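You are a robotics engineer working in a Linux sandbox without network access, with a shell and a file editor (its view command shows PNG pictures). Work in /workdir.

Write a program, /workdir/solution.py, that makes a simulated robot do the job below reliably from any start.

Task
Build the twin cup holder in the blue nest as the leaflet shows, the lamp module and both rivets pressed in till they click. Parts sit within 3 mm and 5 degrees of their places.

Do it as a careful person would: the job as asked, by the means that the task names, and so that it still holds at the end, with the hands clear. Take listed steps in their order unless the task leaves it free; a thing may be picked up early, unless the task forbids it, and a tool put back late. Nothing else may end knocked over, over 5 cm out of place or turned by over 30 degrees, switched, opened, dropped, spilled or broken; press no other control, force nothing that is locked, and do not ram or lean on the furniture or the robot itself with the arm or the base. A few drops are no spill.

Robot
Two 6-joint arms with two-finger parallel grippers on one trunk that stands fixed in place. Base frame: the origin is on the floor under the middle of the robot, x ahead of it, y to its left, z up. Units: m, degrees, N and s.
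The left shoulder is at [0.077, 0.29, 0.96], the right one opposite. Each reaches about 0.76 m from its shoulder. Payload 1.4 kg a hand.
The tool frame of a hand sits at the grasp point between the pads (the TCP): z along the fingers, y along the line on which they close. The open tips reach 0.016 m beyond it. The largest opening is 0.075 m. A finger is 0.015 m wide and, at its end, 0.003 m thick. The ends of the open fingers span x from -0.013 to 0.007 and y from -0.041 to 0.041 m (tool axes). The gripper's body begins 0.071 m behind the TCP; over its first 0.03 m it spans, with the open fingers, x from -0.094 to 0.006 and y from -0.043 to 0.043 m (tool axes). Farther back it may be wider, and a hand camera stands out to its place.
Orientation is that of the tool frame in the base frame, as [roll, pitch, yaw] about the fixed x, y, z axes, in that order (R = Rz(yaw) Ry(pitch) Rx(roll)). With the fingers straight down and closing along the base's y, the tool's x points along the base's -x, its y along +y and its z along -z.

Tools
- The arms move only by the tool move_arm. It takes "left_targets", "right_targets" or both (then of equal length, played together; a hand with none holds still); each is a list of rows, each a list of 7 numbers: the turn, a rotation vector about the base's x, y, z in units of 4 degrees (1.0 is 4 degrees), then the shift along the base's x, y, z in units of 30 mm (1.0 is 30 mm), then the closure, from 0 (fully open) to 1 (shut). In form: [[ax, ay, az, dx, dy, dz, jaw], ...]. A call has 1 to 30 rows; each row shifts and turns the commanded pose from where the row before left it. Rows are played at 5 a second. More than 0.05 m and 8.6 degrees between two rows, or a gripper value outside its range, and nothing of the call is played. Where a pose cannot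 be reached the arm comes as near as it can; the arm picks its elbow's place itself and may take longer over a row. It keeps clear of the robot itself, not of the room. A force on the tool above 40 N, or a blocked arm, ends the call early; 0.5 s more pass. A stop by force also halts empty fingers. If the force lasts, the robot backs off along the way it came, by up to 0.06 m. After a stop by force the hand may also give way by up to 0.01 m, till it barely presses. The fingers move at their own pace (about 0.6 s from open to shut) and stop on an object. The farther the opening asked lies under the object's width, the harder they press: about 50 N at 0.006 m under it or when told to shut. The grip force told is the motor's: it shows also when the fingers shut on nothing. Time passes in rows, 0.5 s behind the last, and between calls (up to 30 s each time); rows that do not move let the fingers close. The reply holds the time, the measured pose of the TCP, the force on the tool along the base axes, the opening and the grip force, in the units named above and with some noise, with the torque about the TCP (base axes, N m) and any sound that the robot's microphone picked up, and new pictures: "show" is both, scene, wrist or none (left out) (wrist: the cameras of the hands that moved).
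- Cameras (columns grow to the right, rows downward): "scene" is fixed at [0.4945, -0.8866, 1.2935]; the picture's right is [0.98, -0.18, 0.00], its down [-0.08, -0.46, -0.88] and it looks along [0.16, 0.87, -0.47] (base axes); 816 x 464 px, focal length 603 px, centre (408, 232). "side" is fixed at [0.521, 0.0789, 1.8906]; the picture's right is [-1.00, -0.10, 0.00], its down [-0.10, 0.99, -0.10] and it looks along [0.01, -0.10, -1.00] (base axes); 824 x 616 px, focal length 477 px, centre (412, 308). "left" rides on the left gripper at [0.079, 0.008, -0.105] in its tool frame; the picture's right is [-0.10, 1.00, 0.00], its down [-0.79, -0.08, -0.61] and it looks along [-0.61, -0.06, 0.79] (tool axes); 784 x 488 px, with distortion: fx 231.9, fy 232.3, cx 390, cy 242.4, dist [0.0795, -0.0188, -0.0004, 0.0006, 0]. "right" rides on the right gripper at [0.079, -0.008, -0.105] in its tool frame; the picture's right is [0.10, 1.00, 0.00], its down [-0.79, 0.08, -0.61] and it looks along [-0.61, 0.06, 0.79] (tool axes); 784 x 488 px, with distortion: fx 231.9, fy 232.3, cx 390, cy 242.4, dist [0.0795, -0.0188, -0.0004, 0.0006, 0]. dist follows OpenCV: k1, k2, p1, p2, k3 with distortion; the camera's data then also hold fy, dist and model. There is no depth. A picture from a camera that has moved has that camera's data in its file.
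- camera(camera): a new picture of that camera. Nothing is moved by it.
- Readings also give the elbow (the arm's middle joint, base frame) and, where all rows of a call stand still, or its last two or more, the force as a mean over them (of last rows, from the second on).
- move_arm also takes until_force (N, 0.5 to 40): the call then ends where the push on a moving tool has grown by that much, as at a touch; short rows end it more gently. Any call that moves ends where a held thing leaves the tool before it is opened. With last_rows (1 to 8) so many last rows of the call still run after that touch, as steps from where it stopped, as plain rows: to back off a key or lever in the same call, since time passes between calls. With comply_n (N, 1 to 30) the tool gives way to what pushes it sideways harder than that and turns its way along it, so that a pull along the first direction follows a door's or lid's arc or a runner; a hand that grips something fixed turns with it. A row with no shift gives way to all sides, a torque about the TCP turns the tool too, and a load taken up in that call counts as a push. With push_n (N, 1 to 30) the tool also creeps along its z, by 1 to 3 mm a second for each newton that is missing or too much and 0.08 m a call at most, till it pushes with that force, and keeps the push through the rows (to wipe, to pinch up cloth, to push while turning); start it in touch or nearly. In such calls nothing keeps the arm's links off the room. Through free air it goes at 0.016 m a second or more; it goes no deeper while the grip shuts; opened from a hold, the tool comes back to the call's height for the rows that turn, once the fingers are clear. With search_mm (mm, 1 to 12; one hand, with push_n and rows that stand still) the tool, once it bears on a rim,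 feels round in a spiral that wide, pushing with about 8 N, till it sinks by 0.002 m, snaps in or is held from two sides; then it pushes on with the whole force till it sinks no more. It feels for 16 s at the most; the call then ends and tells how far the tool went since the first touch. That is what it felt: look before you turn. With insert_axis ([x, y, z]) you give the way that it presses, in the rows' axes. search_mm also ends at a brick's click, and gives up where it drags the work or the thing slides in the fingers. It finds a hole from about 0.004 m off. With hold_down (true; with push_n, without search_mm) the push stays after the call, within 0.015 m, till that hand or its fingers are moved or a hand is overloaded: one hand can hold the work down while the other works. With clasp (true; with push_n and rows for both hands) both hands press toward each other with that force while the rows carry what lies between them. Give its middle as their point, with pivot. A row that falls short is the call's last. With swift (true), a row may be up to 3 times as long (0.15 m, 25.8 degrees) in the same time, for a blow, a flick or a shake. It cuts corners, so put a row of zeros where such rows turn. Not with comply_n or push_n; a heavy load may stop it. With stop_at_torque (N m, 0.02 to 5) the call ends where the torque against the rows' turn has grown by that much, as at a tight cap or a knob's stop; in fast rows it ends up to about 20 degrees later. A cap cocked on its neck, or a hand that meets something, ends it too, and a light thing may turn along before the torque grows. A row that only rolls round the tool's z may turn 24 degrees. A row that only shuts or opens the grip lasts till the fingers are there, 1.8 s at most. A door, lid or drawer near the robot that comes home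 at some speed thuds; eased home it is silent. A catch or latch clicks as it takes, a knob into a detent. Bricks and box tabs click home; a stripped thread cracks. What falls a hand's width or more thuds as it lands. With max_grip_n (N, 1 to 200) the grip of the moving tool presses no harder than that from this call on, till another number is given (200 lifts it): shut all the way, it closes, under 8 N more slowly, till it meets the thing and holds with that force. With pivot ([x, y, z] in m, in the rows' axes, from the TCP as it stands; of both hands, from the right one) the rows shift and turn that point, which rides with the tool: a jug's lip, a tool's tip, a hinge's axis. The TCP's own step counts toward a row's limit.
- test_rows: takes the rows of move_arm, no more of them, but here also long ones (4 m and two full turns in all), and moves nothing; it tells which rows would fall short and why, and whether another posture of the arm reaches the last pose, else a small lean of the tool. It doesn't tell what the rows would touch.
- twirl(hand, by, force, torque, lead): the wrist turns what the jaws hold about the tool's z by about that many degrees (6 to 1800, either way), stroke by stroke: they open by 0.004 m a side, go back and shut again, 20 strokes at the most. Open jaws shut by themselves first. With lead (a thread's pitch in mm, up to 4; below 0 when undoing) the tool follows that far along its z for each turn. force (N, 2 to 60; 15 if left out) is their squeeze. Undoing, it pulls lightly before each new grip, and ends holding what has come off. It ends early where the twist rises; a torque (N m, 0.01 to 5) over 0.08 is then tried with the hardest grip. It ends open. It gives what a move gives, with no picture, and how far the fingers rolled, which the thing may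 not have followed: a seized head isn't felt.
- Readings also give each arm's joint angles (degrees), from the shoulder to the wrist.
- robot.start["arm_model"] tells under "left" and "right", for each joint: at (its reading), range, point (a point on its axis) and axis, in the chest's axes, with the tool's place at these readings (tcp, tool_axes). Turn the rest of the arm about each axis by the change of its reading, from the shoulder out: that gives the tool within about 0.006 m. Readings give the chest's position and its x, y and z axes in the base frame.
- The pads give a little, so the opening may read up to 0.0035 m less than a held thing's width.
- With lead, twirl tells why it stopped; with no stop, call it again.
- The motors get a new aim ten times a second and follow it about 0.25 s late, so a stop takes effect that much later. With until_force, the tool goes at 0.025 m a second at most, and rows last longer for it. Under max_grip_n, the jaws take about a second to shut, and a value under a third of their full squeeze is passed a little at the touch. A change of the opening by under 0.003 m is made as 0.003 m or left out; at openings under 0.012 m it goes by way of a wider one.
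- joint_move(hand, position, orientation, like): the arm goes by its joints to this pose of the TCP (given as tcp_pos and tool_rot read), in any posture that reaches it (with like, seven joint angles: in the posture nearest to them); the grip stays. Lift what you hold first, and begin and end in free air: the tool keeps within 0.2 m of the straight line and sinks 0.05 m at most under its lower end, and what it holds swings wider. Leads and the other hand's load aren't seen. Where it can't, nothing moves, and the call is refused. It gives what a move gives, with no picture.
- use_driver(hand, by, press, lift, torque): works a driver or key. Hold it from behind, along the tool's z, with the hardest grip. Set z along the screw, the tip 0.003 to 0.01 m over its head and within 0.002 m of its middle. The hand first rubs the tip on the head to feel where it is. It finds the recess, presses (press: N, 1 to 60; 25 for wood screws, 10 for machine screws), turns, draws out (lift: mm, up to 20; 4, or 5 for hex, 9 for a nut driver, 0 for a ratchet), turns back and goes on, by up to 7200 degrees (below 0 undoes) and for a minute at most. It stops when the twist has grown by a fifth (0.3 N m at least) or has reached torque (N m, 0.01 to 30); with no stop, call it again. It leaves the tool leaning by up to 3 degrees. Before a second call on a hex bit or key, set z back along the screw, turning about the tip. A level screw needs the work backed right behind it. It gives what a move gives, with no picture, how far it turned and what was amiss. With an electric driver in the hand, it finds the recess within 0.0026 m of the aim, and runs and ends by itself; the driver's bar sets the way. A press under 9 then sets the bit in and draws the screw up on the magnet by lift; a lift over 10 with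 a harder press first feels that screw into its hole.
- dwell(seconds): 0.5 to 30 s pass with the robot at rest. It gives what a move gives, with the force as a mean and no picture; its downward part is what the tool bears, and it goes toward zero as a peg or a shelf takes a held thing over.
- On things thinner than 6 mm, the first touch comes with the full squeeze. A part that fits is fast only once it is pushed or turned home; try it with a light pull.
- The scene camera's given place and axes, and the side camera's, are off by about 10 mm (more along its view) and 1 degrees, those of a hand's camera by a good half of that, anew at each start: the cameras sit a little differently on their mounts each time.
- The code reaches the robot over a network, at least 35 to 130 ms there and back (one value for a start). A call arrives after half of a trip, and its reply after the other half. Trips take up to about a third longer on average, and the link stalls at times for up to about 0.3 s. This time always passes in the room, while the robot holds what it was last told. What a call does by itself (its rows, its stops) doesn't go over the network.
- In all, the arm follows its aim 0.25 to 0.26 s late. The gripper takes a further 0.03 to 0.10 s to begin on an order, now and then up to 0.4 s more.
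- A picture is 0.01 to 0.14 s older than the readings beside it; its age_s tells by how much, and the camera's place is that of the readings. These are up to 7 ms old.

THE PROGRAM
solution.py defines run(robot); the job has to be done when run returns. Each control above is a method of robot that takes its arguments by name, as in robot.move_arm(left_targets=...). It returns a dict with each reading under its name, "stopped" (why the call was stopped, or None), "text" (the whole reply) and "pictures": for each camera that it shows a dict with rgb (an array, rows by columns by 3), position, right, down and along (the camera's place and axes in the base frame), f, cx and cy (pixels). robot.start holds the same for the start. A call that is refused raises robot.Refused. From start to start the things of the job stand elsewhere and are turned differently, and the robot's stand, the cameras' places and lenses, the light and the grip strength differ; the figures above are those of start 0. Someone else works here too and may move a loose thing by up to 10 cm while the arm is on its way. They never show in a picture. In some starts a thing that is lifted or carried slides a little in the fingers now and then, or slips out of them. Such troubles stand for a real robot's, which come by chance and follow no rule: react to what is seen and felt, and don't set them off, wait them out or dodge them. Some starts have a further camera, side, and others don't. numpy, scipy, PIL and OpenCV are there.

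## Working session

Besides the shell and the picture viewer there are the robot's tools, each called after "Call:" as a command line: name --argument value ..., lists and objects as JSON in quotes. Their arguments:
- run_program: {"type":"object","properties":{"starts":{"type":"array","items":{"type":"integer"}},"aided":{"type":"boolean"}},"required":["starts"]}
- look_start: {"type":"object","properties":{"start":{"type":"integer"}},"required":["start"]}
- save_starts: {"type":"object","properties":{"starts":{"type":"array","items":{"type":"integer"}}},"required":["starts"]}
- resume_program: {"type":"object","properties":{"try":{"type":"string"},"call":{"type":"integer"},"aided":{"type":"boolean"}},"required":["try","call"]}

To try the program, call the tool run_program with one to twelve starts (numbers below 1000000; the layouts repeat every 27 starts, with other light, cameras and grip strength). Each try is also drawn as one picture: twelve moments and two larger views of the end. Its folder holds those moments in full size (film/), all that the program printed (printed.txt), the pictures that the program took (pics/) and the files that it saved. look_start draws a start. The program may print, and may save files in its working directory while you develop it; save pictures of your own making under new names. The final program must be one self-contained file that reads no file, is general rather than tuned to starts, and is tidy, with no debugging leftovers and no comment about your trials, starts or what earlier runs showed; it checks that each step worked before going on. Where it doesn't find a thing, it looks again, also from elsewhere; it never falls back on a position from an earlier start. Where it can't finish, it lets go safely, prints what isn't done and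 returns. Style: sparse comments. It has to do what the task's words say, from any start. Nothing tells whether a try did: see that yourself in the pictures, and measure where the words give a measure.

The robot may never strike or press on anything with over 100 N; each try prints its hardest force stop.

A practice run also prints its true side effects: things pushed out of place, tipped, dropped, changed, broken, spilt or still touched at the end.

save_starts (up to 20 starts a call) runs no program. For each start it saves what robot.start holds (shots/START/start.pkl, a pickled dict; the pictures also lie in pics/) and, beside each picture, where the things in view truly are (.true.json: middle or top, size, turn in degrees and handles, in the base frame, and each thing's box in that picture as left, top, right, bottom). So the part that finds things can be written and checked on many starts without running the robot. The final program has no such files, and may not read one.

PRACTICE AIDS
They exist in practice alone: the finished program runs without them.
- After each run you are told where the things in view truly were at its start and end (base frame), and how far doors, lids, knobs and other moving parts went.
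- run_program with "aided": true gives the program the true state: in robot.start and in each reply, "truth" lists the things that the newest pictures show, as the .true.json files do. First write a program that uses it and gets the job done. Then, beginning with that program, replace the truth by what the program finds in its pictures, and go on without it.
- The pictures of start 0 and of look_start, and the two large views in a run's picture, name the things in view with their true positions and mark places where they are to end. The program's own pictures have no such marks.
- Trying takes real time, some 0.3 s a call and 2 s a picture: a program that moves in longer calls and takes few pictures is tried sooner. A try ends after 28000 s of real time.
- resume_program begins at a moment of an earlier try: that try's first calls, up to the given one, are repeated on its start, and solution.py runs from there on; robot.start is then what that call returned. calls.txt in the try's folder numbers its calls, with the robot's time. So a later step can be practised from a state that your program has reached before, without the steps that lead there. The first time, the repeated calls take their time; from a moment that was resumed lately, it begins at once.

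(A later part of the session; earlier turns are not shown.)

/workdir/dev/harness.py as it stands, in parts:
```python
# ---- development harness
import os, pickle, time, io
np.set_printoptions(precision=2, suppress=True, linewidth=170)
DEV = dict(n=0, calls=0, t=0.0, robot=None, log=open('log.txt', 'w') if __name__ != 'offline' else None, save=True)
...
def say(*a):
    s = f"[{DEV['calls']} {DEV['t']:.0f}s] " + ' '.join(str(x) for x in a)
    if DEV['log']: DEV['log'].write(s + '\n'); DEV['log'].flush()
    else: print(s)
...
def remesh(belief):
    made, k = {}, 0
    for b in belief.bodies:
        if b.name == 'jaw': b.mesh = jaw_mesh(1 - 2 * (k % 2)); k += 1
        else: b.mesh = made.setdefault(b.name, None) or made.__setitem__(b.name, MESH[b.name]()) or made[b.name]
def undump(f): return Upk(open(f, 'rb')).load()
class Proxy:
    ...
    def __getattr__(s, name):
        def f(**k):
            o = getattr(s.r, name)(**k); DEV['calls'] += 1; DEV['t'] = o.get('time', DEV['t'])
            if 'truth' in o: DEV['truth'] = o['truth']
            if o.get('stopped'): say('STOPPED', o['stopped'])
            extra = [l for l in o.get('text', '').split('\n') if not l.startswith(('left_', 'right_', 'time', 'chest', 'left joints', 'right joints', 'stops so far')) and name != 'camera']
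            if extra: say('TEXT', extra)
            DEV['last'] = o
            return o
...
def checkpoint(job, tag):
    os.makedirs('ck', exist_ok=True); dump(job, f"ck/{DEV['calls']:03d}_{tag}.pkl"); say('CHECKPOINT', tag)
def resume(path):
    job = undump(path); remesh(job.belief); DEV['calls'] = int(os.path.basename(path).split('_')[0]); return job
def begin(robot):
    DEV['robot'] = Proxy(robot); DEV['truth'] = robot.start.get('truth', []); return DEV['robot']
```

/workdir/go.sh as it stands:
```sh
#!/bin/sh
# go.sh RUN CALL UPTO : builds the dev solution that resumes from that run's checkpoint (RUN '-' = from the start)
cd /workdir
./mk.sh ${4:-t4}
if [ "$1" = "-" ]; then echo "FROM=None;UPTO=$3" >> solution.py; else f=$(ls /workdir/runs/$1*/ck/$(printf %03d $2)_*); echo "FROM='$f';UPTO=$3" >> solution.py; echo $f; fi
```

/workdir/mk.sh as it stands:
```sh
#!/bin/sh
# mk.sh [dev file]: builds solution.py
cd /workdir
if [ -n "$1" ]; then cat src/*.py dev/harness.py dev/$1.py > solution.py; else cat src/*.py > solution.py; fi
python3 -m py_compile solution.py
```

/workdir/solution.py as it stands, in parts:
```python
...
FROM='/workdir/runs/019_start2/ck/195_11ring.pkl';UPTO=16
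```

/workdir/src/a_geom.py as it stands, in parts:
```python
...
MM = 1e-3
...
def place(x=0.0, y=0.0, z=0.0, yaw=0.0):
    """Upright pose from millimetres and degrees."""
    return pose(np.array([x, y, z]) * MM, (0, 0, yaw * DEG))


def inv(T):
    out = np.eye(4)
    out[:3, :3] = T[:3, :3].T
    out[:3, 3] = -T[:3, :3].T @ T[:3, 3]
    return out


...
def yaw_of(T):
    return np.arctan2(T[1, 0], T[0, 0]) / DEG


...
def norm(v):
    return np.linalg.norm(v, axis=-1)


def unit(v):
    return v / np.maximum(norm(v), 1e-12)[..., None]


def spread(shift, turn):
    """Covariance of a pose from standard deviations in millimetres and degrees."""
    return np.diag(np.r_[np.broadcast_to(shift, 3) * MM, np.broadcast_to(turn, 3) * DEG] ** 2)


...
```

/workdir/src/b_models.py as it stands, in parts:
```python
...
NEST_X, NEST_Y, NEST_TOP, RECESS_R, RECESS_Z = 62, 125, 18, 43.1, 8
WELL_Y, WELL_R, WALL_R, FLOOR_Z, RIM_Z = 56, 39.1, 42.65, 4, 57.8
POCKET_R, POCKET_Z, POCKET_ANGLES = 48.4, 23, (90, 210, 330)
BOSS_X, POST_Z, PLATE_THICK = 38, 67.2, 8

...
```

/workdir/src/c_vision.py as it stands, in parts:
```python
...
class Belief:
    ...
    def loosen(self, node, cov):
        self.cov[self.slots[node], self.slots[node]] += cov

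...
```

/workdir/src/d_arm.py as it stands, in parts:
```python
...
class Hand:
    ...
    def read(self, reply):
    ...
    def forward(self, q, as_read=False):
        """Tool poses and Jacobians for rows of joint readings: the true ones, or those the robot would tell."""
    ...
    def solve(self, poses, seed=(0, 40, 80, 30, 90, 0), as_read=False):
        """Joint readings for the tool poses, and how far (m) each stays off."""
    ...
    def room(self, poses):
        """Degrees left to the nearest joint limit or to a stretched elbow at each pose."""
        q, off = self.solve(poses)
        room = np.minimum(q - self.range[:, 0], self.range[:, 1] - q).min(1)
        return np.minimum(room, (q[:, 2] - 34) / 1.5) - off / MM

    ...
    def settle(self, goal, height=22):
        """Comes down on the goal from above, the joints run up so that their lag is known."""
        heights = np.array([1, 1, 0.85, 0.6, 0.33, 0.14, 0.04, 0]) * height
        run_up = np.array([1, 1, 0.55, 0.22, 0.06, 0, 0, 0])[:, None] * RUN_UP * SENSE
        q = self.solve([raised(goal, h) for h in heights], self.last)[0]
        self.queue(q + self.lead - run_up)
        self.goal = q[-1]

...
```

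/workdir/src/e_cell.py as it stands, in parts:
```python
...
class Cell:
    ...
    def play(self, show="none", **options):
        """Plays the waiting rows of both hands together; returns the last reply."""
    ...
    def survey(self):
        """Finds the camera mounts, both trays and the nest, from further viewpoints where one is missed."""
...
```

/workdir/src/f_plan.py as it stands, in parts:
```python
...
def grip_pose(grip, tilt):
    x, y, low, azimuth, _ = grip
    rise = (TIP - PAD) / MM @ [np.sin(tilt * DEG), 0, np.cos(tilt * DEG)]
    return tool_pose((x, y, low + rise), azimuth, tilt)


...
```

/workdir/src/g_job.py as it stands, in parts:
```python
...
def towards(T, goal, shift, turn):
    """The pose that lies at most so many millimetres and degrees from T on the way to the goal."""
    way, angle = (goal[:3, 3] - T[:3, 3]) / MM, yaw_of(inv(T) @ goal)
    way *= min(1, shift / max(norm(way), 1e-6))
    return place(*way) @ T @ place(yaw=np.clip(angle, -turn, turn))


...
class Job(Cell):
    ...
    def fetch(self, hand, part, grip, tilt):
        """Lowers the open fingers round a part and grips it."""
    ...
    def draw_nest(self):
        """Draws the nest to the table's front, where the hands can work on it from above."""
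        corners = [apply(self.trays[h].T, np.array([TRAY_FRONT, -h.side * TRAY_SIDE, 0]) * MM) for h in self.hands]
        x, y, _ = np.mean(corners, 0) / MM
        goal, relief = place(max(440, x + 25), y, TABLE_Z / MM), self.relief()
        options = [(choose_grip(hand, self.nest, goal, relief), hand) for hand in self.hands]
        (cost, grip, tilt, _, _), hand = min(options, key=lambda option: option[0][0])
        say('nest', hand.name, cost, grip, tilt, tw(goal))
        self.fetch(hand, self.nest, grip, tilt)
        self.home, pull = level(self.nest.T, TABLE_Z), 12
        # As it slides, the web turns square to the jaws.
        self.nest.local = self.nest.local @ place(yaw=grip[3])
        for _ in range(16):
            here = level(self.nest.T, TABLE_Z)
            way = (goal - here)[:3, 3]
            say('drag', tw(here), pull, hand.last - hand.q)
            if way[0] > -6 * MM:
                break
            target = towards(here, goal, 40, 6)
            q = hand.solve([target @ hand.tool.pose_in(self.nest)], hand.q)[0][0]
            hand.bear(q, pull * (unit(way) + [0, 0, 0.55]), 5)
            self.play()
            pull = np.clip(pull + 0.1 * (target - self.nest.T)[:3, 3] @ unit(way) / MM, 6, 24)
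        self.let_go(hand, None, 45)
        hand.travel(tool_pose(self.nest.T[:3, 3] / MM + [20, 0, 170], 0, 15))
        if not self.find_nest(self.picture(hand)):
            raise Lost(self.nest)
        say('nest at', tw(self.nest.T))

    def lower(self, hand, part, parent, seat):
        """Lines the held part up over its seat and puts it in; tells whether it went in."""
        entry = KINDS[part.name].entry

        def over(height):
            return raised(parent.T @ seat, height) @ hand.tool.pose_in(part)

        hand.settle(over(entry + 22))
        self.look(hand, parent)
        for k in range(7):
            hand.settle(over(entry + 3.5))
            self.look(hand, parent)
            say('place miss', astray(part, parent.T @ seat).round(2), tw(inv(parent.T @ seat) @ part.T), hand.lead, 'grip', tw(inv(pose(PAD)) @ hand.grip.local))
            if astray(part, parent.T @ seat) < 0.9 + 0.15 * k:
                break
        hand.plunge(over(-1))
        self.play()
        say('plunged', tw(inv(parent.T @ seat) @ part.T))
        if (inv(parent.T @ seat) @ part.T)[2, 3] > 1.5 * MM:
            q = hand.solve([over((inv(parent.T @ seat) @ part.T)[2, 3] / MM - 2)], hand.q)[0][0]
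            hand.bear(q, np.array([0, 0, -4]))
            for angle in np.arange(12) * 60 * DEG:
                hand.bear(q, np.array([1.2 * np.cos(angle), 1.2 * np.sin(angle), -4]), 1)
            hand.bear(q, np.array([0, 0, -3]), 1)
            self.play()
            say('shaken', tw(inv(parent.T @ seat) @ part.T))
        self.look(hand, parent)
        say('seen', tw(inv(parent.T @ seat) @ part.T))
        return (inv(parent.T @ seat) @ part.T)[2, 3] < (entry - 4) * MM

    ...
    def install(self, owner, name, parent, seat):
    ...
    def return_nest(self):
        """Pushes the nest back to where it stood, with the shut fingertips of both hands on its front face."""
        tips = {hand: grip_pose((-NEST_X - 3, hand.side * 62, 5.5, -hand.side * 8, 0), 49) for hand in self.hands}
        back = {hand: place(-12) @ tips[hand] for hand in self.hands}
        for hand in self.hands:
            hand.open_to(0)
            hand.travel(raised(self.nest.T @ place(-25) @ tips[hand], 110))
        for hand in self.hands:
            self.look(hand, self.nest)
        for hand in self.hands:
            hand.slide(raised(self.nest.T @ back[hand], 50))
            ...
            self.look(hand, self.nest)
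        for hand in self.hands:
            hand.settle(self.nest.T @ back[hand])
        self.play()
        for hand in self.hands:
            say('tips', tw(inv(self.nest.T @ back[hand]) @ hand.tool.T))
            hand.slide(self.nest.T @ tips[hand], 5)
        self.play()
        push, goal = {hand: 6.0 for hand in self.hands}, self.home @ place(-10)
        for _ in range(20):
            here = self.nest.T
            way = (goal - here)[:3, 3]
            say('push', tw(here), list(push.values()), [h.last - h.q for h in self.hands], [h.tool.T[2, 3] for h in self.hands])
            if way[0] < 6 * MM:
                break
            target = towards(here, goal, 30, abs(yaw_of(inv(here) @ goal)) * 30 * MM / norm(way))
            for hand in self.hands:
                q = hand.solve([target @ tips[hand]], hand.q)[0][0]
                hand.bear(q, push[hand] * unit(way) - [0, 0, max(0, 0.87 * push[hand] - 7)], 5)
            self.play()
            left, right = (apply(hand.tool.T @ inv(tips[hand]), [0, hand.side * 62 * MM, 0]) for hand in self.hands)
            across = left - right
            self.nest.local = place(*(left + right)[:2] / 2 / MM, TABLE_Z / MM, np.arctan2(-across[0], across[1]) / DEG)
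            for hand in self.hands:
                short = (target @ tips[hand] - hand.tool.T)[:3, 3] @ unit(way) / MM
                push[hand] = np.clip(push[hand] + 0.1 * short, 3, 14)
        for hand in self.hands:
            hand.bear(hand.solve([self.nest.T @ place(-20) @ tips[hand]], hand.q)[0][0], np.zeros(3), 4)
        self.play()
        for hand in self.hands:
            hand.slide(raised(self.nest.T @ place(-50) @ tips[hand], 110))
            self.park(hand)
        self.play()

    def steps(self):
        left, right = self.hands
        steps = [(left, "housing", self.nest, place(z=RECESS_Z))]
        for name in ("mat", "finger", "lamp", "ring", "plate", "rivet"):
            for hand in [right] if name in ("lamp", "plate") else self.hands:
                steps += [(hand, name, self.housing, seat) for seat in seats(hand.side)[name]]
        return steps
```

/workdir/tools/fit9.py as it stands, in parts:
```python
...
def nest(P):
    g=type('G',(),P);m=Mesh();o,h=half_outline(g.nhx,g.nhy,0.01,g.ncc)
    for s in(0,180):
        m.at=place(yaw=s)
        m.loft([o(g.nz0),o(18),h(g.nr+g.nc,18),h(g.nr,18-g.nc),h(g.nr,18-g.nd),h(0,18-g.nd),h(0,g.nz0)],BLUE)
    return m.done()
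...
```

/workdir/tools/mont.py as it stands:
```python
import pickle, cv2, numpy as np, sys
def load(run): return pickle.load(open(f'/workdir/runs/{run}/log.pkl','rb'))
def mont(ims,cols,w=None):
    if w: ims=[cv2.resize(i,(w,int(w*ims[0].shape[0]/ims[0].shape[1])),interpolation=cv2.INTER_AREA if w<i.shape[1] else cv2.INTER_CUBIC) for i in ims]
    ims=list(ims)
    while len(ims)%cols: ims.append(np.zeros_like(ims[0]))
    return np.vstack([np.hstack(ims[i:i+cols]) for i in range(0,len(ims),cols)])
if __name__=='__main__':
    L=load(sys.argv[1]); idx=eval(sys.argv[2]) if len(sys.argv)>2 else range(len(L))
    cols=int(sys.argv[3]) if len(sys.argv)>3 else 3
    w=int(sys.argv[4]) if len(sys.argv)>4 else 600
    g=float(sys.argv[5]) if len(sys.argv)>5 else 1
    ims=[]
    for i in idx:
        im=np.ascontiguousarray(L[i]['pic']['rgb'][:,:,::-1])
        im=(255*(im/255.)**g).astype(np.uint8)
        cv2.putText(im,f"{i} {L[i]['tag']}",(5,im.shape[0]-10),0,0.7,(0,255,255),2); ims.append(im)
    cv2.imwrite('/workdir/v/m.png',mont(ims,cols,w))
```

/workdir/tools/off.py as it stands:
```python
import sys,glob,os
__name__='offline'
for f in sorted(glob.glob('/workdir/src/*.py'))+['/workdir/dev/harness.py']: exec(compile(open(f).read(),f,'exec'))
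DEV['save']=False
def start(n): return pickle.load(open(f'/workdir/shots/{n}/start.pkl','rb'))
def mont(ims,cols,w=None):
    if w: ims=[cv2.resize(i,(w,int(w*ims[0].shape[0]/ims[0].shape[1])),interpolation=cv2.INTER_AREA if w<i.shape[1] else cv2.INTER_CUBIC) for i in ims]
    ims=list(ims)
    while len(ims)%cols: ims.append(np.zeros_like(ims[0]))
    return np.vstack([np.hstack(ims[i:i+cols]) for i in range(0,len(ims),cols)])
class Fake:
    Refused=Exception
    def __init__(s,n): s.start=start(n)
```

```bash
cd /workdir; ls runs; ls runs/020*; grep -v "] fit" runs/020*/log.txt | cut -c1-260
```

```text
003_start0
004_start11
005_start11
006_start0
007_start0
007_start1
007_start2
008_start0
009_start0
009_start11
009_start2
009_start26
010_start2
011_start2
012_start2
013_start2
014_start2
015_start2
016_start2
017_start2
018_start2
019_start2
020_start2
calls.txt
ck
film
film.png
fit
log.txt
pics
printed.txt
solution.py
[195 0s] INSTALL plate right 7.006529004146103 (0, 0, -1.5, 0, 33) 40.0 0.0 0.0
[197 466s] anchor right [ 0.16  0.23  1.4  -1.    0.69  0.23] [-0.02 -2.12  1.36 -0.31  0.28 -0.2 ] [ 0.02 -1.43  0.71 -0.15  0.26 -0.16] [ 1.38  0.53  8.18 -0.14  0.9   0.18]
[199 474s] fetch miss [ 0.8  -1.32  2.92] [ 0.34  1.24 -0.09 -0.13  0.49  0.55]
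[200 476s] fetch miss [ 0.74  1.26 -0.35] [ 0.34  1.11  0.24 -0.4   0.62  0.51]
[201 478s] at part [ 2.6   1.05  1.95 -0.05  0.24 -0.08]
[202 479s] gap 33.599999999999994
[204 489s] place miss 1.15 [ 0.86  0.32  9.82 -0.08  0.03 -0.08] [ 0.33  0.56  0.45 -1.11  0.71  0.29] grip [-0.43  0.04 -0.47 -0.16 -1.16 -0.04]
[205 493s] place miss 0.8 [-0.76 -0.16  6.69 -0.1   0.17 -0.02] [ 0.3   0.42  0.36 -0.98  0.71  0.25] grip [-0.43  0.05 -0.47 -0.15 -1.17 -0.03]
[206 496s] plunged [ 1.03  1.04  4.77 -0.01 -0.35 -0.07]
[207 500s] shaken [ 1.13  0.66  3.86 -0.07 -0.33  0.26]
[208 501s] seen [ 1.33  0.98  4.13 -0.08 -0.25  0.1 ]
[210 509s] place miss 1.52 [-0.42 -0.78  8.7  -0.11  0.11  0.34] [ 0.31  0.61  0.19 -0.84  0.81  0.49] grip [-0.43  0.04 -0.47 -0.14 -1.19 -0.03]
[211 513s] place miss 1.05 [ 0.64  0.18  9.96  0.24  0.07 -0.15] [ 0.35  0.61  0.26 -0.88  0.88  0.42] grip [-0.43  0.04 -0.47 -0.14 -1.19 -0.03]
[212 516s] place miss 0.56 [ 0.51 -0.02  9.63  0.08  0.1   0.  ] [ 0.39  0.58  0.33 -0.93  0.94  0.43] grip [-0.43  0.03 -0.47 -0.14 -1.2  -0.03]
[213 519s] plunged [ 1.57  1.4   4.6   0.29 -0.54 -0.12]
[214 523s] shaken [ 1.22  0.88  4.52  0.09 -0.41  0.08]
[215 524s] seen [ 1.47  1.22  4.42  0.19 -0.42 -0.01]
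[217 532s] place miss 1.33 [-0.   -1.05 10.28 -0.38 -0.02  0.22] [ 0.41  0.61  0.43 -1.09  0.89  0.52] grip [-0.43  0.03 -0.48 -0.14 -1.21 -0.02]
[218 536s] place miss 1.8 [-1.43  0.23  8.91  0.02  0.01 -0.18] [ 0.34  0.65  0.26 -0.99  0.79  0.4 ] grip [-0.42  0.03 -0.48 -0.13 -1.21 -0.02]
[219 539s] place miss 0.72 [ 0.02 -0.69  6.32 -0.29  0.27  0.04] [ 0.34  0.35  0.38 -1.02  0.8   0.45] grip [-0.42  0.04 -0.48 -0.13 -1.21 -0.02]
[220 542s] plunged [ 2.14  1.35  4.52  0.35 -0.62 -0.09]
[221 546s] shaken [ 1.14  0.83  4.24  0.17 -0.28  0.1 ]
[222 546s] seen [ 1.55  1.18  4.45  0.2  -0.37  0.01]
[224 555s] place miss 0.82 [ 0.45 -0.52 11.25  0.11 -0.23 -0.06] [ 0.38  0.62  0.34 -1.01  0.76  0.45] grip [-0.42  0.04 -0.48 -0.13 -1.22 -0.02]
[225 558s] plunged [ 1.26  0.99  4.43  0.32 -0.36 -0.16]
[226 561s] shaken [ 1.21  0.46  4.15  0.11 -0.23  0.05]
[227 562s] seen [ 1.59  0.58  4.4   0.16 -0.29 -0.12]
[229 569s] RESULT plate [-0.13 -0.23  1.79  0.    0.41 -0.22]
[229 569s] CHECKPOINT 12plate
[229 569s] INSTALL rivet left 3.5 (0, 0, 2, 0, 16) 28.0 0.0 -45.00000000000002
[231 574s] anchor left [ 0.11  0.32  1.3  -1.2   0.42  0.29] [-0.57 -0.41  0.04  0.45 -0.66 -0.84] [-0.38 -0.4   0.03  0.45 -0.63 -0.66] [-1.87  0.07  1.98 -0.57  0.09 -0.28]
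[233 581s] fetch miss [ 0.89 -1.22  0.88] [ 0.25  0.89  0.41 -0.58  0.59  0.48]
[234 583s] at part [ 0.07 -0.98  0.42  0.06  0.11 -0.22]
[235 584s] gap 14.5
[237 592s] place miss 0.39 [ 0.17 -0.42 21.71  0.07 -0.08  0.2 ] [ 0.23  0.7   0.49 -0.64  0.61  0.5 ] grip [-0.39 -0.02  0.37 -0.   -0.4  -0.  ]
[238 594s] plunged [ 1.75 -0.16  2.27  0.24 -0.38  0.29]
[239 598s] shaken [ 0.79  1.3   1.96  0.16 -0.18  0.15]
[240 599s] seen [ 1.16 -0.06  2.17  0.22 -0.01  0.17]
[241 600s] press 6 [ 3.  -2.   8.6] [-0.05  2.26  1.83  2.41  0.05 -0.23] [ 0.61  0.96  1.48  0.22 -0.01  0.27]
[242 602s] press 10 [-2.6  1.7  9.7] [-0.04  3.72  2.48  4.38  0.27 -0.13] [-0.06  0.9  -0.03  0.23  0.09  0.17]
[243 603s] press 14 [-3.7  2.8 12.7] [-0.07  5.05  3.64  5.6   0.44 -0.1 ] [-1.64  0.33 -1.1   0.14  0.59  0.13]
[244 604s] TEXT ['heard: snap']
[244 604s] press 18 [ 0.   0.1 17.7] [-0.18  6.22  4.85  7.01  0.59 -0.17] [-2.27 -0.89 -2.95  0.06  0.99  0.08]
[246 606s] pressed [1.05 0.04 1.05 0.08 0.21 0.2 ]
[248 611s] RESULT rivet [0.95 0.32 0.8  0.03 0.27 0.18]
[248 611s] CHECKPOINT 13rivet
[248 611s] INSTALL rivet right 1.625 (0, 0, 2, 0, 16) 13.0 0.0 29.999999999999996
[250 616s] anchor right [ 0.34  1.11  0.24 -0.4   0.62  0.51] [-0.07 -0.59  0.45  0.27 -0.38 -0.49] [-0.03 -0.51  0.39  0.25 -0.38 -0.45] [-2.47 -1.18  1.18  0.39 -0.05  0.42]
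[252 622s] fetch miss [-1.07 -0.35 -0.74] [ 0.23  0.81  0.44 -0.63  0.53  0.39]
[253 624s] at part [-0.11 -0.21 -0.74 -0.08 -0.01  0.12]
[254 625s] gap 14.5
[256 635s] place miss 2.4 [-2.32 -0.22 18.49  0.03  0.53  0.06] [ 0.34 -0.02  0.55 -0.66  0.74  0.41] grip [-0.33  0.04 -0.04  0.01 -0.79 -0.  ]
[257 638s] place miss 1.04 [ 0.57  0.58 25.82 -0.   -0.5  -0.03] [ 0.29  0.41  0.47 -0.64  0.72  0.36] grip [-0.37  0.03 -0.    0.04 -0.83 -0.01]
[258 639s] plunged [ 2.31  0.69  2.31 -0.03 -0.9  -0.03]
[259 643s] shaken [ 1.96 -0.23  1.66 -0.09 -0.49  0.05]
[260 644s] seen [ 1.63  0.22  2.06 -0.17 -0.79  0.1 ]
[261 646s] press 6 [3.8 2.9 5.9] [ 0.02  1.84  1.27  0.5   0.12 -0.12] [ 1.58 -0.38  1.8  -0.14 -0.39  0.09]
[262 647s] press 10 [ 0.4  0.1 10.7] [-0.03  3.01  1.91  0.85  0.08 -0.19] [ 1.2  -0.22  0.42 -0.24 -0.29  0.07]
[263 648s] press 14 [-4.8 -2.7 11.9] [ 0.02  4.1   2.79  0.97  0.19 -0.16] [ 0.93 -0.55 -0.55 -0.22 -0.09  0.07]
[264 650s] TEXT ['heard: snap']
[264 650s] press 18 [-0.8 -1.7 16. ] [-0.09  5.36  3.22  1.56  0.24 -0.18] [ 0.56  0.35 -2.05 -0.22 -0.09  0.17]
[266 652s] pressed [ 1.96  0.34  0.92 -0.22 -0.55  0.08]
[268 657s] RESULT rivet [ 1.76  0.31  0.53 -0.24 -0.56  0.06]
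[268 657s] CHECKPOINT 14rivet
[275 671s] tips [1.67 0.04 0.46 0.18 0.17 0.03]
[275 671s] tips [ 1.45 -0.64  0.16 -0.02  0.29 -0.03]
[276 672s] push [469.16  -9.91 740.     0.     0.    -0.15] [6.0, 6.0] [array([-0.39,  0.49, -0.59, -0.12, -0.01, -0.52]), array([-0.33,  0.64, -0.73, -0.24,  0.08, -0.26])] [np.float64(0.7572599204937419), np.float64(0.7572231587298234)]
[277 673s] STOPPED stopped in row 4 (right hand): the force on the tool passed its limit at 40 N (the readings are from after the stop); the commanded pose is now the measured one
[277 673s] TEXT ['stopped in row 4 (right hand): the force on the tool passed its limit at 40 N (the readings are from after the stop); the commanded pose is now the measured one']
[277 673s] push [468.43 -12.92 740.     0.     0.    -0.96] [np.float64(9.224954100800222), np.float64(8.870125933753583)] [array([0., 0., 0., 0., 0., 0.]), array([0., 0., 0., 0., 0., 0.])] [np.float64(0.7569958386085043), np.float64(0.7577630942393788)]
[278 675s] push [521.19  -3.13 740.     0.     0.     2.29] [np.float64(7.676740538349779), np.float64(6.12879724926405)] [array([-1.06,  0.17, -1.87, -4.96,  1.13, -0.85]), array([-0.73,  0.05, -1.19, -1.63,  1.01,  0.1 ])] [np.float64(0.7745566795508881), np
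[279 677s] push [573.58   1.87 740.     0.     0.    -5.55] [np.float64(5.185861684983769), np.float64(4.4968065342118315)] [array([-0.63,  0.37, -1.6 , -2.51, -0.63, -0.49]), array([-1.07,  0.68, -1.44, -2.04,  0.29, -0.71])] [np.float64(0.7876029810893345), 
[280 678s] push [620.49   2.81 740.     0.     0.   -11.45] [np.float64(3.4020497659259146), np.float64(3.2323583854300226)] [array([-0.64,  0.33, -1.18, -1.87, -1.24, -0.65]), array([-0.7 ,  1.04, -1.22, -1.46,  0.37,  0.67])] [np.float64(0.781625824654095), 
[281 680s] push [659.98   2.22 740.     0.     0.   -16.66] [np.float64(3.0), np.float64(3.0)] [array([-0.22,  0.64, -1.58, -0.99, -1.21, -0.5 ]), array([-0.91,  1.43, -1.43, -1.32,  0.11,  0.89])] [np.float64(0.7753975303548252), np.float64(0.7775380262735819
[282 682s] push [672.07  -3.38 740.     0.     0.   -18.79] [np.float64(3.0), np.float64(3.0453577903706988)] [array([-0.03,  1.16, -1.3 , -2.86, -1.73, -0.68]), array([-1.55,  1.72, -1.43, -0.93,  1.15,  0.52])] [np.float64(0.7748737815351064), np.float64(0.7
```

View /workdir/start0/pics/000_scene.png

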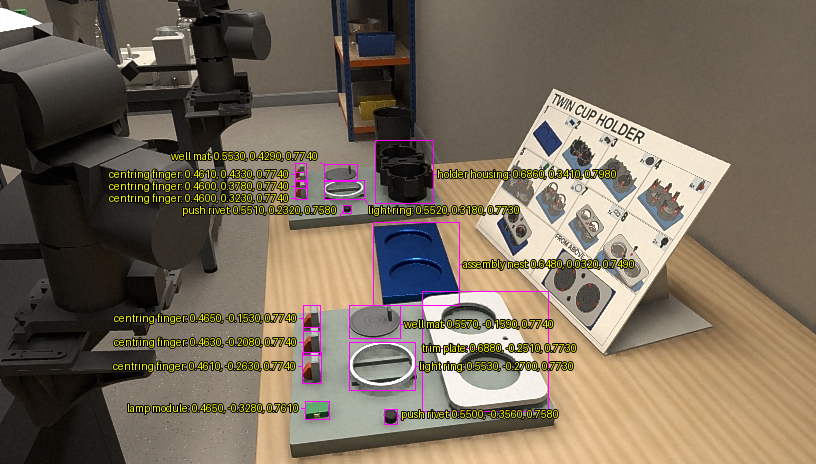

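```bash
cd /workdir; tail -15 runs/020*/calls.txt | cut -c1-700; ls runs/020*/film runs/020*/pics | tail -30; cat runs/020*/printed.txt | tail; cat tools/fm.py; cat tools/plan.py; cat shots/2/pics/000_scene.true.json | head -c 2500
```

```text
270 660.5 s move_arm
271 661.9 s move_arm
272 665.5 s move_arm
273 666.3 s move_arm
274 667.6 s move_arm
275 670.8 s move_arm
276 672.0 s move_arm
277 673.4 s move_arm
278 675.1 s move_arm
279 676.8 s move_arm
280 678.4 s move_arm
281 680.0 s move_arm
282 681.7 s move_arm
283 683.1 s move_arm
284 687.8 s move_arm
292_left.json
292_left.png
298_left.json
298_left.png
300_left.json
300_left.png
304_right.json
304_right.png
305_right.json
305_right.png
308_right.json
308_right.png
309_right.json
309_right.png
310_right.json
310_right.png
313_right.json
313_right.png
320_right.json
320_right.png
322_right.json
322_right.png
324_left.json
324_left.png
325_right.json
325_right.png
327_left.json
327_left.png
328_right.json
328_right.png
# fm.py RUN "[fit numbers]" cols width [x0,y0,x1,y1]
import sys,cv2,glob,numpy as np
sys.path.insert(0,'/workdir/tools')
from mont import mont
run=glob.glob(f'/workdir/runs/{sys.argv[1]}*')[0];ims=[]
for n in eval(sys.argv[2]):
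    im=cv2.imread(f'{run}/fit/{n:03d}.jpg')
    if len(sys.argv)>5: x0,y0,x1,y1=eval(sys.argv[5]);im=im[2*y0:2*y1,2*x0:2*x1].copy()
    cv2.putText(im,str(n),(5,28),0,1,(0,255,255),2);ims.append(im)
cv2.imwrite('/workdir/v/m.png',mont(ims,int(sys.argv[3]),int(sys.argv[4])))
exec(open('/workdir/tools/off.py').read())
import json
def layout(st):
    T={}
    for x in glob.glob(f'/workdir/shots/{st}/**/*.true.json',recursive=True):
        for t in json.load(open(x))['things']: T[t['name']]=t
    c=Cell(Fake(st))
    for h,n in zip(c.hands,('holder housing','trim plate')):
        t=T[n];c.trays[h].local=place(t['centre'][0]*1000,t['centre'][1]*1000,762,t['yaw']+90)
    t=T['assembly nest'];c.nest.local=place(t['centre'][0]*1000,t['centre'][1]*1000,740,t['yaw']+90)
    return c
def relief(c): return Relief([b for b in c.belief.bodies if b.name not in('jaw','palm')])
def sim(c,B,verbose=True):
    out=[]
    def do(h,part,parent,local):
        o=choose_grip(h,part,parent.T@local,relief(c))
        az=lambda T:(yaw_of(T)+o[1][3]+180)%360-180
        out.append((o[0],'%s%s %.0f t%d %d>%d'%(h.name[0],part.name[:3],o[0],o[2],az(part.T@o[3]),az(parent.T@local@o[4]))))
        part.parent,part.local=parent,local@(o[4] if part.name in('ring','rivet') else np.eye(4))
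    o=min([choose_grip(h,c.nest,B,relief(c)) for h in c.hands],key=lambda o:o[0]);out.append((o[0],'nest %.0f t%d a%d'%(o[0],o[2],o[1][3])))
    c.nest.local=B;H=c.parts('housing')[0]
    do(c.hands[0],H,c.nest,place(z=RECESS_Z))
    for n in('mat','finger','lamp','ring','plate','rivet'):
        for h in c.hands:
            for p,s in zip([p for p in c.kits[h] if p.name==n],seats(h.side)[n]): do(h,p,H,s)
    return out
if sys.argv[1:]:
  for st in eval(sys.argv[1]):
    c=layout(st);t=time.time()
    f=[apply(c.trays[h].T,np.array([TRAY_FRONT,-h.side*TRAY_SIDE,0])*MM)/MM for h in c.hands]
    m=(f[0]+f[1])/2;B=place(max(440,m[0]+25),m[1],740,eval(sys.argv[2]))
    print(st,tw(B)[[0,1,5]],' | '.join(s for _,s in sim(c,B)),'%.0fs'%(time.time()-t))
{"time_s": 0.0, "things": [{"name": "assembly nest", "centre": [0.681, 0.002, 0.749], "size": [0.25, 0.124, 0.018], "yaw": -106.0, "tilt": 0, "foot_top_z": [0.74, 0.758], "box": [320, 259, 426, 299]}, {"name": "holder housing", "centre": [0.689, 0.289, 0.798], "size": [0.226, 0.112, 0.073], "yaw": -90.0, "tilt": 0, "foot_top_z": [0.762, 0.835], "box": [216, 260, 331, 333]}, {"name": "trim plate", "centre": [0.691, -0.325, 0.773], "size": [0.238, 0.122, 0.008], "yaw": -96.0, "tilt": 0, "foot_top_z": [0.769, 0.777], "box": [389, 225, 471, 251]}, {"name": "well mat", "centre": [0.555, 0.376, 0.774], "size": [0.075, 0.075, 0.024], "yaw": -90.0, "tilt": 0, "foot_top_z": [0.762, 0.786], "box": [283, 327, 330, 354]}, {"name": "light ring", "centre": [0.555, 0.265, 0.773], "size": [0.084, 0.086, 0.009], "yaw": -90.0, "tilt": 0, "foot_top_z": [0.769, 0.778], "box": [321, 306, 370, 327]}, {"name": "centring finger", "centre": [0.463, 0.38, 0.774], "size": [0.02, 0.022, 0.044], "yaw": -90.0, "tilt": 0, "foot_top_z": [0.752, 0.795], "box":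 [343, 333, 361, 359]}, {"name": "centring finger", "centre": [0.462, 0.325, 0.774], "size": [0.02, 0.022, 0.044], "yaw": -90.0, "tilt": 0, "foot_top_z": [0.752, 0.795], "box": [362, 322, 379, 346]}, {"name": "centring finger", "centre": [0.462, 0.27, 0.774], "size": [0.02, 0.022, 0.044], "yaw": -90.0, "tilt": 0, "foot_top_z": [0.752, 0.795], "box": [381, 311, 397, 334]}, {"name": "well mat", "centre": [0.567, -0.224, 0.774], "size": [0.075, 0.075, 0.024], "yaw": -96.0, "tilt": 0, "foot_top_z": [0.762, 0.786], "box": [442, 244, 473, 260]}, {"name": "light ring", "centre": [0.555, -0.335, 0.773], "size": [0.084, 0.086, 0.009], "yaw": -96.0, "tilt": 0, "foot_top_z": [0.769, 0.778], "box": [463, 236, 497, 247]}, {"name": "centring finger", "centre": [0.475, -0.212, 0.774], "size": [0.02, 0.022, 0.044], "yaw": -96.0, "tilt": 0, "foot_top_z": [0.752, 0.795], "box": [485, 246, 496, 263]}, {"name": "centring finger", "centre": [0.47, -0.267, 0.774], "size": [0.02, 0.022, 0.044], "yaw": -96.0, "tilt": 0, "foot_top_z": [0.752, 0.795], "box": [496, 242, 507, 257]}, {"name": "centring finger", "centre": [0.464, -0.321, 0.774], "size": [0.02, 0.022, 0.044], "yaw": -96.0, "tilt": 0, "foot_top_z": [0.752, 0.795], "box": [506, 237, 517, 252]}, {"name": "push rivet", "centre": [0.554, 0.179, 0.758], "size": [0.016, 0.016, 0.028], "yaw": -90.0, "tilt": 0, "foot_top_z": [0.744, 0.772], "box": [368, 301, 377, 309]}, {"name": "push rivet", "centre": [0.
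```

View /workdir/runs/020_start2/film.png

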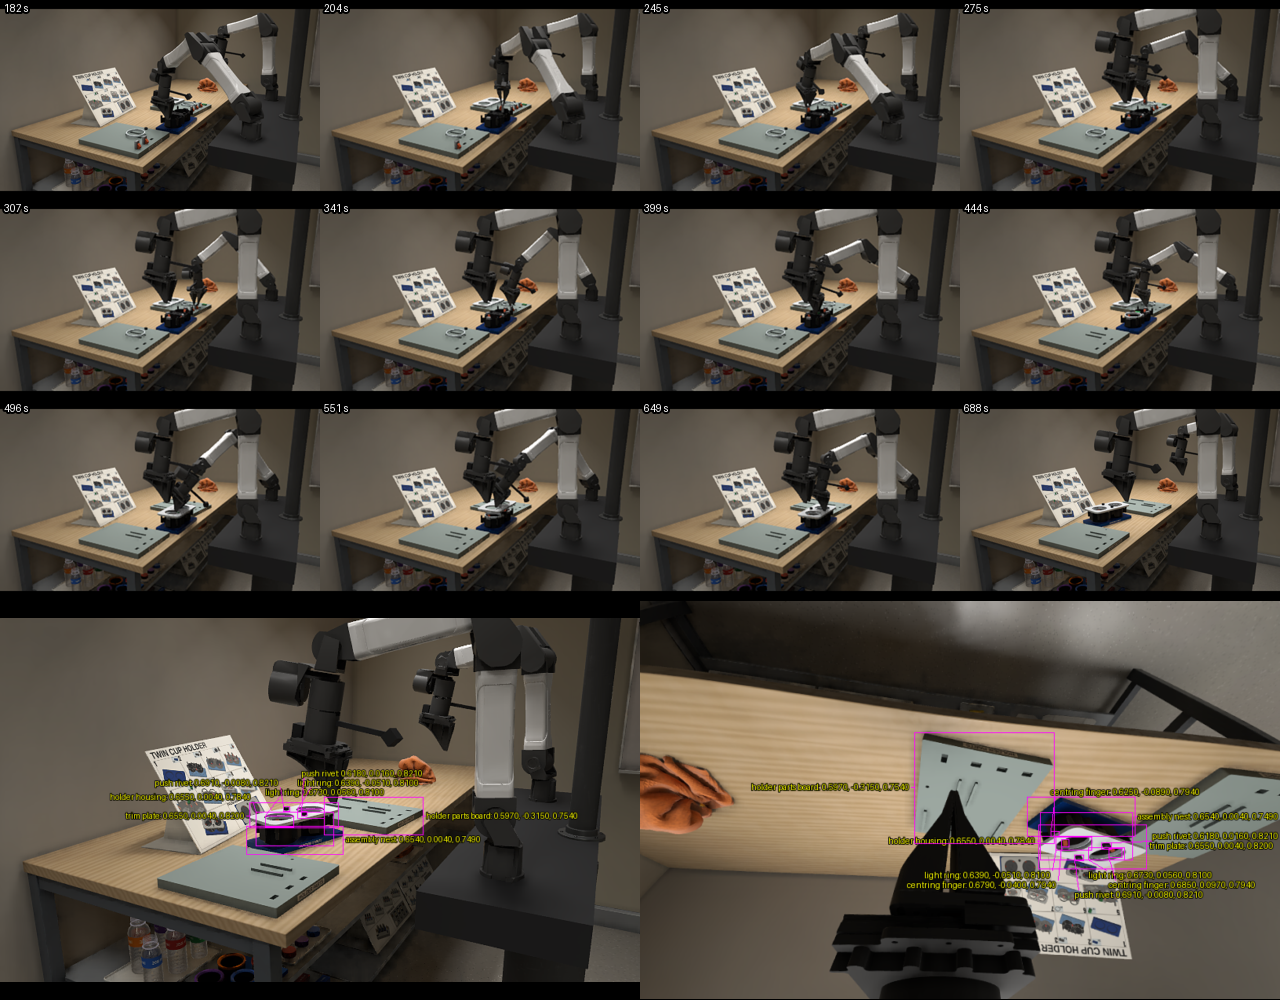

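```bash
cd /workdir; cat tools/off.py; cat > /tmp/a.py <<'E'
exec(open('/workdir/tools/off.py').read())
c=undump('/workdir/runs/020_start2/ck/268_14rivet.pkl');remesh(c.belief)
for tilt in (49,44):
 for x in (0,30,100,200):
  for h in c.hands:
    T=place(x)@c.nest.T@grip_pose((-NEST_X - 3, h.side * 62, 5.5, -h.side * 8, 0), tilt)
    q,off=h.solve([T]);_,J=h.forward(q)
    Ji=np.linalg.inv(J[0].T)
    print(tilt,x,h.name,q[0],off,h.room([T]),norm(Ji[:3].T))
print(c.hands[0].range,c.hands[1].range)
E
python3 /tmp/a.py
```

```text
import sys,glob,os
__name__='offline'
for f in sorted(glob.glob('/workdir/src/*.py'))+['/workdir/dev/harness.py']: exec(compile(open(f).read(),f,'exec'))
DEV['save']=False
def start(n): return pickle.load(open(f'/workdir/shots/{n}/start.pkl','rb'))
def mont(ims,cols,w=None):
    if w: ims=[cv2.resize(i,(w,int(w*ims[0].shape[0]/ims[0].shape[1])),interpolation=cv2.INTER_AREA if w<i.shape[1] else cv2.INTER_CUBIC) for i in ims]
    ims=list(ims)
    while len(ims)%cols: ims.append(np.zeros_like(ims[0]))
    return np.vstack([np.hstack(ims[i:i+cols]) for i in range(0,len(ims),cols)])
class Fake:
    Refused=Exception
    def __init__(s,n): s.start=start(n)
49 0 left [ 43.26  33.79 132.13 -28.39 116.22  25.02] [0.] [42.87] [2.99 4.31 4.52 4.74 2.04 2.45]
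49 0 right [ 43.04  31.77 137.2  -36.22 114.92  27.03] [0.] [37.8] [3.16 4.54 4.41 4.96 2.21 2.49]
49 30 left [ 39.89  36.48 126.61 -26.72 113.9   22.31] [0.] [48.39] [2.81 4.11 4.66 4.47 1.95 2.21]
49 30 right [ 39.67  34.43 131.56 -34.29 112.54  24.42] [0.] [43.44] [2.95 4.28 4.54 4.63 2.1  2.24]
49 100 left [ 33.49  43.67 111.56 -20.68 109.38  17.44] [0.] [51.71] [2.43 3.82 5.14 4.08 1.74 1.8 ]
49 100 right [ 33.37  41.52 116.4  -27.82 107.99  19.79] [0.] [54.93] [2.52 3.88 4.97 4.13 1.85 1.8 ]
49 200 left [ 26.95  57.1   83.44  -7.39 104.64  12.72] [0.] [32.96] [2.01 4.03 6.77 4.25 1.48 1.41]
49 200 right [ 27.06  54.55  88.83 -14.46 103.34  15.38] [0.] [36.55] [2.07 3.92 6.36 4.13 1.54 1.41]
44 0 left [ 41.94  33.08 128.1  -19.18 113.15  25.99] [0.] [46.9] [2.9  4.16 4.62 4.54 1.8  2.47]
44 0 right [ 41.73  30.68 133.23 -26.61 112.    27.95] [0.] [41.77] [3.06 4.35 4.5  4.73 1.96 2.53]
44 30 left [ 38.75  36.05 122.33 -17.39 111.15  23.3 ] [0.] [52.67] [2.72 4.   4.78 4.32 1.73 2.26]
44 30 right [ 38.55  33.67 127.36 -24.65 109.95  25.36] [0.] [47.64] [2.85 4.13 4.64 4.45 1.86 2.29]
44 100 left [ 32.68  43.92 106.6  -11.16 107.23  18.39] [0.] [48.4] [2.36 3.79 5.35 4.04 1.55 1.87]
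44 100 right [ 32.6   41.5  111.59 -18.15 106.    20.67] [0.] [51.72] [2.45 3.82 5.15 4.06 1.64 1.88]
44 200 left [ 26.43  58.73  76.51   2.83 103.09  13.55] [0.] [28.34] [1.96 4.25 7.43 4.48 1.32 1.49]
44 200 right [ 26.59  55.83  82.36  -4.34 101.93  16.13] [0.] [32.24] [2.01 4.07 6.88 4.28 1.38 1.5 ]
[[-148.  173.]
 [ -88.  118.]
 [   2.  175.]
 [ -88.   88.]
 [   2.  178.]
 [-118.  118.]] [[-148.  173.]
 [ -88.  118.]
 [   2.  175.]
 [ -88.   88.]
 [   2.  178.]
 [-118.  118.]]
```

```bash
cd /workdir; for d in runs/009* runs/007* runs/015* runs/020*; do echo $d; ls -l --time-style=full-iso $d | awk '{print $7,$9}' | tr '\n' ' ' | cut -c1-600; echo; tail -1 $d/calls.txt; done; cat runs/004_start11/calls.txt | head -20;  cat runs/009_start11/calls.txt | head -20; cat runs/009_start11/printed.txt | head -30
```

```text
runs/009_start0
  00:00:00.000000000 calls.txt 13:25:43.736938019 film 00:00:00.000000000 film.png 13:25:33.185946862 log.txt 13:25:34.788956639 pics 13:25:34.808938420 printed.txt 13:25:29.125946309 solution.py 

2 2.6 s camera
runs/009_start11
  00:00:00.000000000 calls.txt 13:25:43.548938027 film 00:00:00.000000000 film.png 13:25:31.645501401 log.txt 13:25:33.954019356 pics 13:25:33.972938457 printed.txt 13:25:28.377271854 solution.py 

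2 1.9 s camera
runs/009_start2
  00:00:00.000000000 calls.txt 13:25:48.712937795 film 00:00:00.000000000 film.png 13:25:37.751775555 log.txt 13:25:40.025122563 pics 13:25:40.040938185 printed.txt 13:25:33.637412922 solution.py 

2 3.1 s camera
runs/009_start26
  00:00:00.000000000 calls.txt 13:25:48.212937818 film 00:00:00.000000000 film.png 13:25:37.058395325 log.txt 13:25:38.981676022 pics 13:25:38.996938232 printed.txt 13:25:32.785527407 solution.py 

2 2.5 s camera
runs/007_start0
  00:00:00.000000000 calls.txt 12:54:45.133021487 film 00:00:00.000000000 film.png 12:52:54.085542723 pics 12:54:33.230992964 printed.txt 12:54:33.234873851 rec.pkl 12:52:53.525079847 solution.py 

25 88.0 s move_arm
runs/007_start1
  00:00:00.000000000 calls.txt 12:54:31.333022106 film 00:00:00.000000000 film.png 12:52:58.971928214 pics 12:54:19.913656021 printed.txt 12:54:19.917644394 rec.pkl 12:52:58.415568554 solution.py 

33 70.3 s move_arm
runs/007_start2
  00:00:00.000000000 calls.txt 12:54:04.917023293 film 00:00:00.000000000 film.png 12:52:59.262775233 pics 12:53:54.066353661 printed.txt 12:53:54.070793782 rec.pkl 12:52:58.700480258 solution.py 

41 45.4 s move_arm
runs/015_start2
  00:00:00.000000000 calls.txt 13:52:44.044865253 ck 13:53:57.144861970 film 00:00:00.000000000 film.png 13:53:35.648862935 fit 13:53:35.628862936 log.txt 13:53:34.798104159 pics 13:53:35.660862935 printed.txt 13:52:21.559451464 solution.py 

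20 42.8 s move_arm
runs/020_start2
  00:00:00.000000000 calls.txt 14:44:01.412727052 ck 14:46:23.688720662 film 00:00:00.000000000 film.png 14:44:21.780726137 fit 14:45:28.028723162 log.txt 14:44:20.827814440 pics 14:28:32.760179205 printed.txt 14:28:32.179147528 solution.py 

284 687.8 s move_arm
1 3.2 s move_arm
2 7.2 s move_arm
3 7.2 s camera
4 9.0 s move_arm
5 9.0 s camera
6 10.8 s move_arm
7 10.8 s camera
8 12.6 s move_arm
9 12.6 s camera
10 14.2 s move_arm
11 14.3 s camera
12 16.0 s move_arm
13 16.1 s camera
14 17.9 s move_arm
15 17.9 s camera
16 19.7 s move_arm
17 19.7 s camera
18 21.5 s move_arm
19 21.5 s camera
20 23.3 s move_arm
1 1.9 s move_arm
2 1.9 s camera
Traceback (most recent call last):
  File "solution.py", line 937, in run
    try: c.survey()
         ~~~~~~~~^^
  File "solution.py", line 853, in survey
    view = self.picture(hand)
  File "solution.py", line 778, in picture
    reply = self.absorb(self.robot.camera(camera=hand.name))
  File "solution.py", line 758, in absorb
    hand.read(reply)
    ~~~~~~~~~^^^^^^^
  File "solution.py", line 614, in read
    self.reading = pose(reply[self.name + "_tcp_pos"],
                        ~~~~~^^^^^^^^^^^^^^^^^^^^^^^^
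KeyError: 'left_tcp_pos'
```

```bash
cd /workdir; python3 - <<'E'
import re
def sub(f,a,b,n=1):
    s=open(f).read(); assert s.count(a)>=1,(f,a); open(f,'w').write(s.replace(a,b) if n==0 else s.replace(a,b,n))
sub('src/b_models.py','48.4, 23, (90','48.4, 24, (90')
sub('src/b_models.py','38, 67.2, 8','38, 68, 8')
g='src/g_job.py'
sub(g,'''        self.fetch(hand, self.nest, grip, tilt)
''','''        self.fetch(hand, self.nest, grip, tilt)
''')
sub(g,"hand.settle(over(entry + 3.5))","hand.settle(over(entry + 5))")
sub(g,'''        hand.settle(over(entry + 22))
''','''        hand.settle(over(entry + 22))
        self.belief.loosen(hand.grip, spread((1, 0.1, 1), (0.3, 2, 0.3)))
''')
sub(g,"> 1.5 * MM:\n","> 1.5 * MM and entry > 9.5:\n")
sub(g,"< (entry - 4) * MM","< max(entry - 4, 4.5) * MM")
sub(g,"-hand.side * 8, 0), 49)","-hand.side * 8, 0), 44)")
sub(g,"{hand: 6.0 for","{hand: 3.5 for")
sub(g,"push[hand] * unit(way) - [0, 0, max(0, 0.87 * push[hand] - 7)], 5)","push[hand] * (unit(way) - [0, 0, 0.3]), 6)")
sub(g,"np.clip(push[hand] + 0.1 * short, 3, 14)","np.clip(push[hand] + 0.06 * (short - 3), 2, 12)")
sub(g,"towards(here, goal, 30, abs(yaw_of(inv(here) @ goal)) * 30 * MM / norm(way))","towards(here, goal, 25, abs(yaw_of(inv(here) @ goal)) * 25 * MM / norm(way))")
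sub(g,"[h.tool.T[2, 3] for h in self.hands])","np.array([h.tool.T[2, 3]*1000 for h in self.hands]), [h.force for h in self.hands])")
sub(g,"self.home @ place(-10)","self.home @ place(-5)")
E
cat > dev/t4.py <<'E'
def run(robot):
    r=begin(robot)
    if FROM: 
        c = resume(FROM)
        for hand in c.hands: hand.read(robot.start)
    else:
        c=Job(r);c.survey();checkpoint(c,'survey')
    try:
        if c.home is None:
            try: c.draw_nest()
            except Lost:
                say('LOST nest');c.survey();c.draw_nest()
            c.play() if any(h.rows for h in c.hands) else 0;checkpoint(c,'drawn')
        for k,s in list(enumerate(c.steps()))[len(c.fitted):UPTO]:
            c.install(*s);checkpoint(c,f'{k}{s[1]}')
        if UPTO>15: c.return_nest()
    except Lost as e:
        say('LOST',e.args[0].name);print('LOST',e.args[0].name, len(c.fitted));checkpoint(c,'lost')
E
python3 - <<'E'
f='/workdir/dev/harness.py';s=open(f).read()
s=s.replace("if 'truth' in o: DEV['truth'] = o['truth']","""if 'truth' in o:
                DEV['truth'] = o['truth']
                if o['truth']: open('truth.txt', 'a').write(json.dumps([DEV['calls'], o['truth']]) + '\\n')""").replace("import os, pickle","import json, os, pickle")
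open(f,'w').write(s)
E
./go.sh - 0 16
```

```text
(no output)
```

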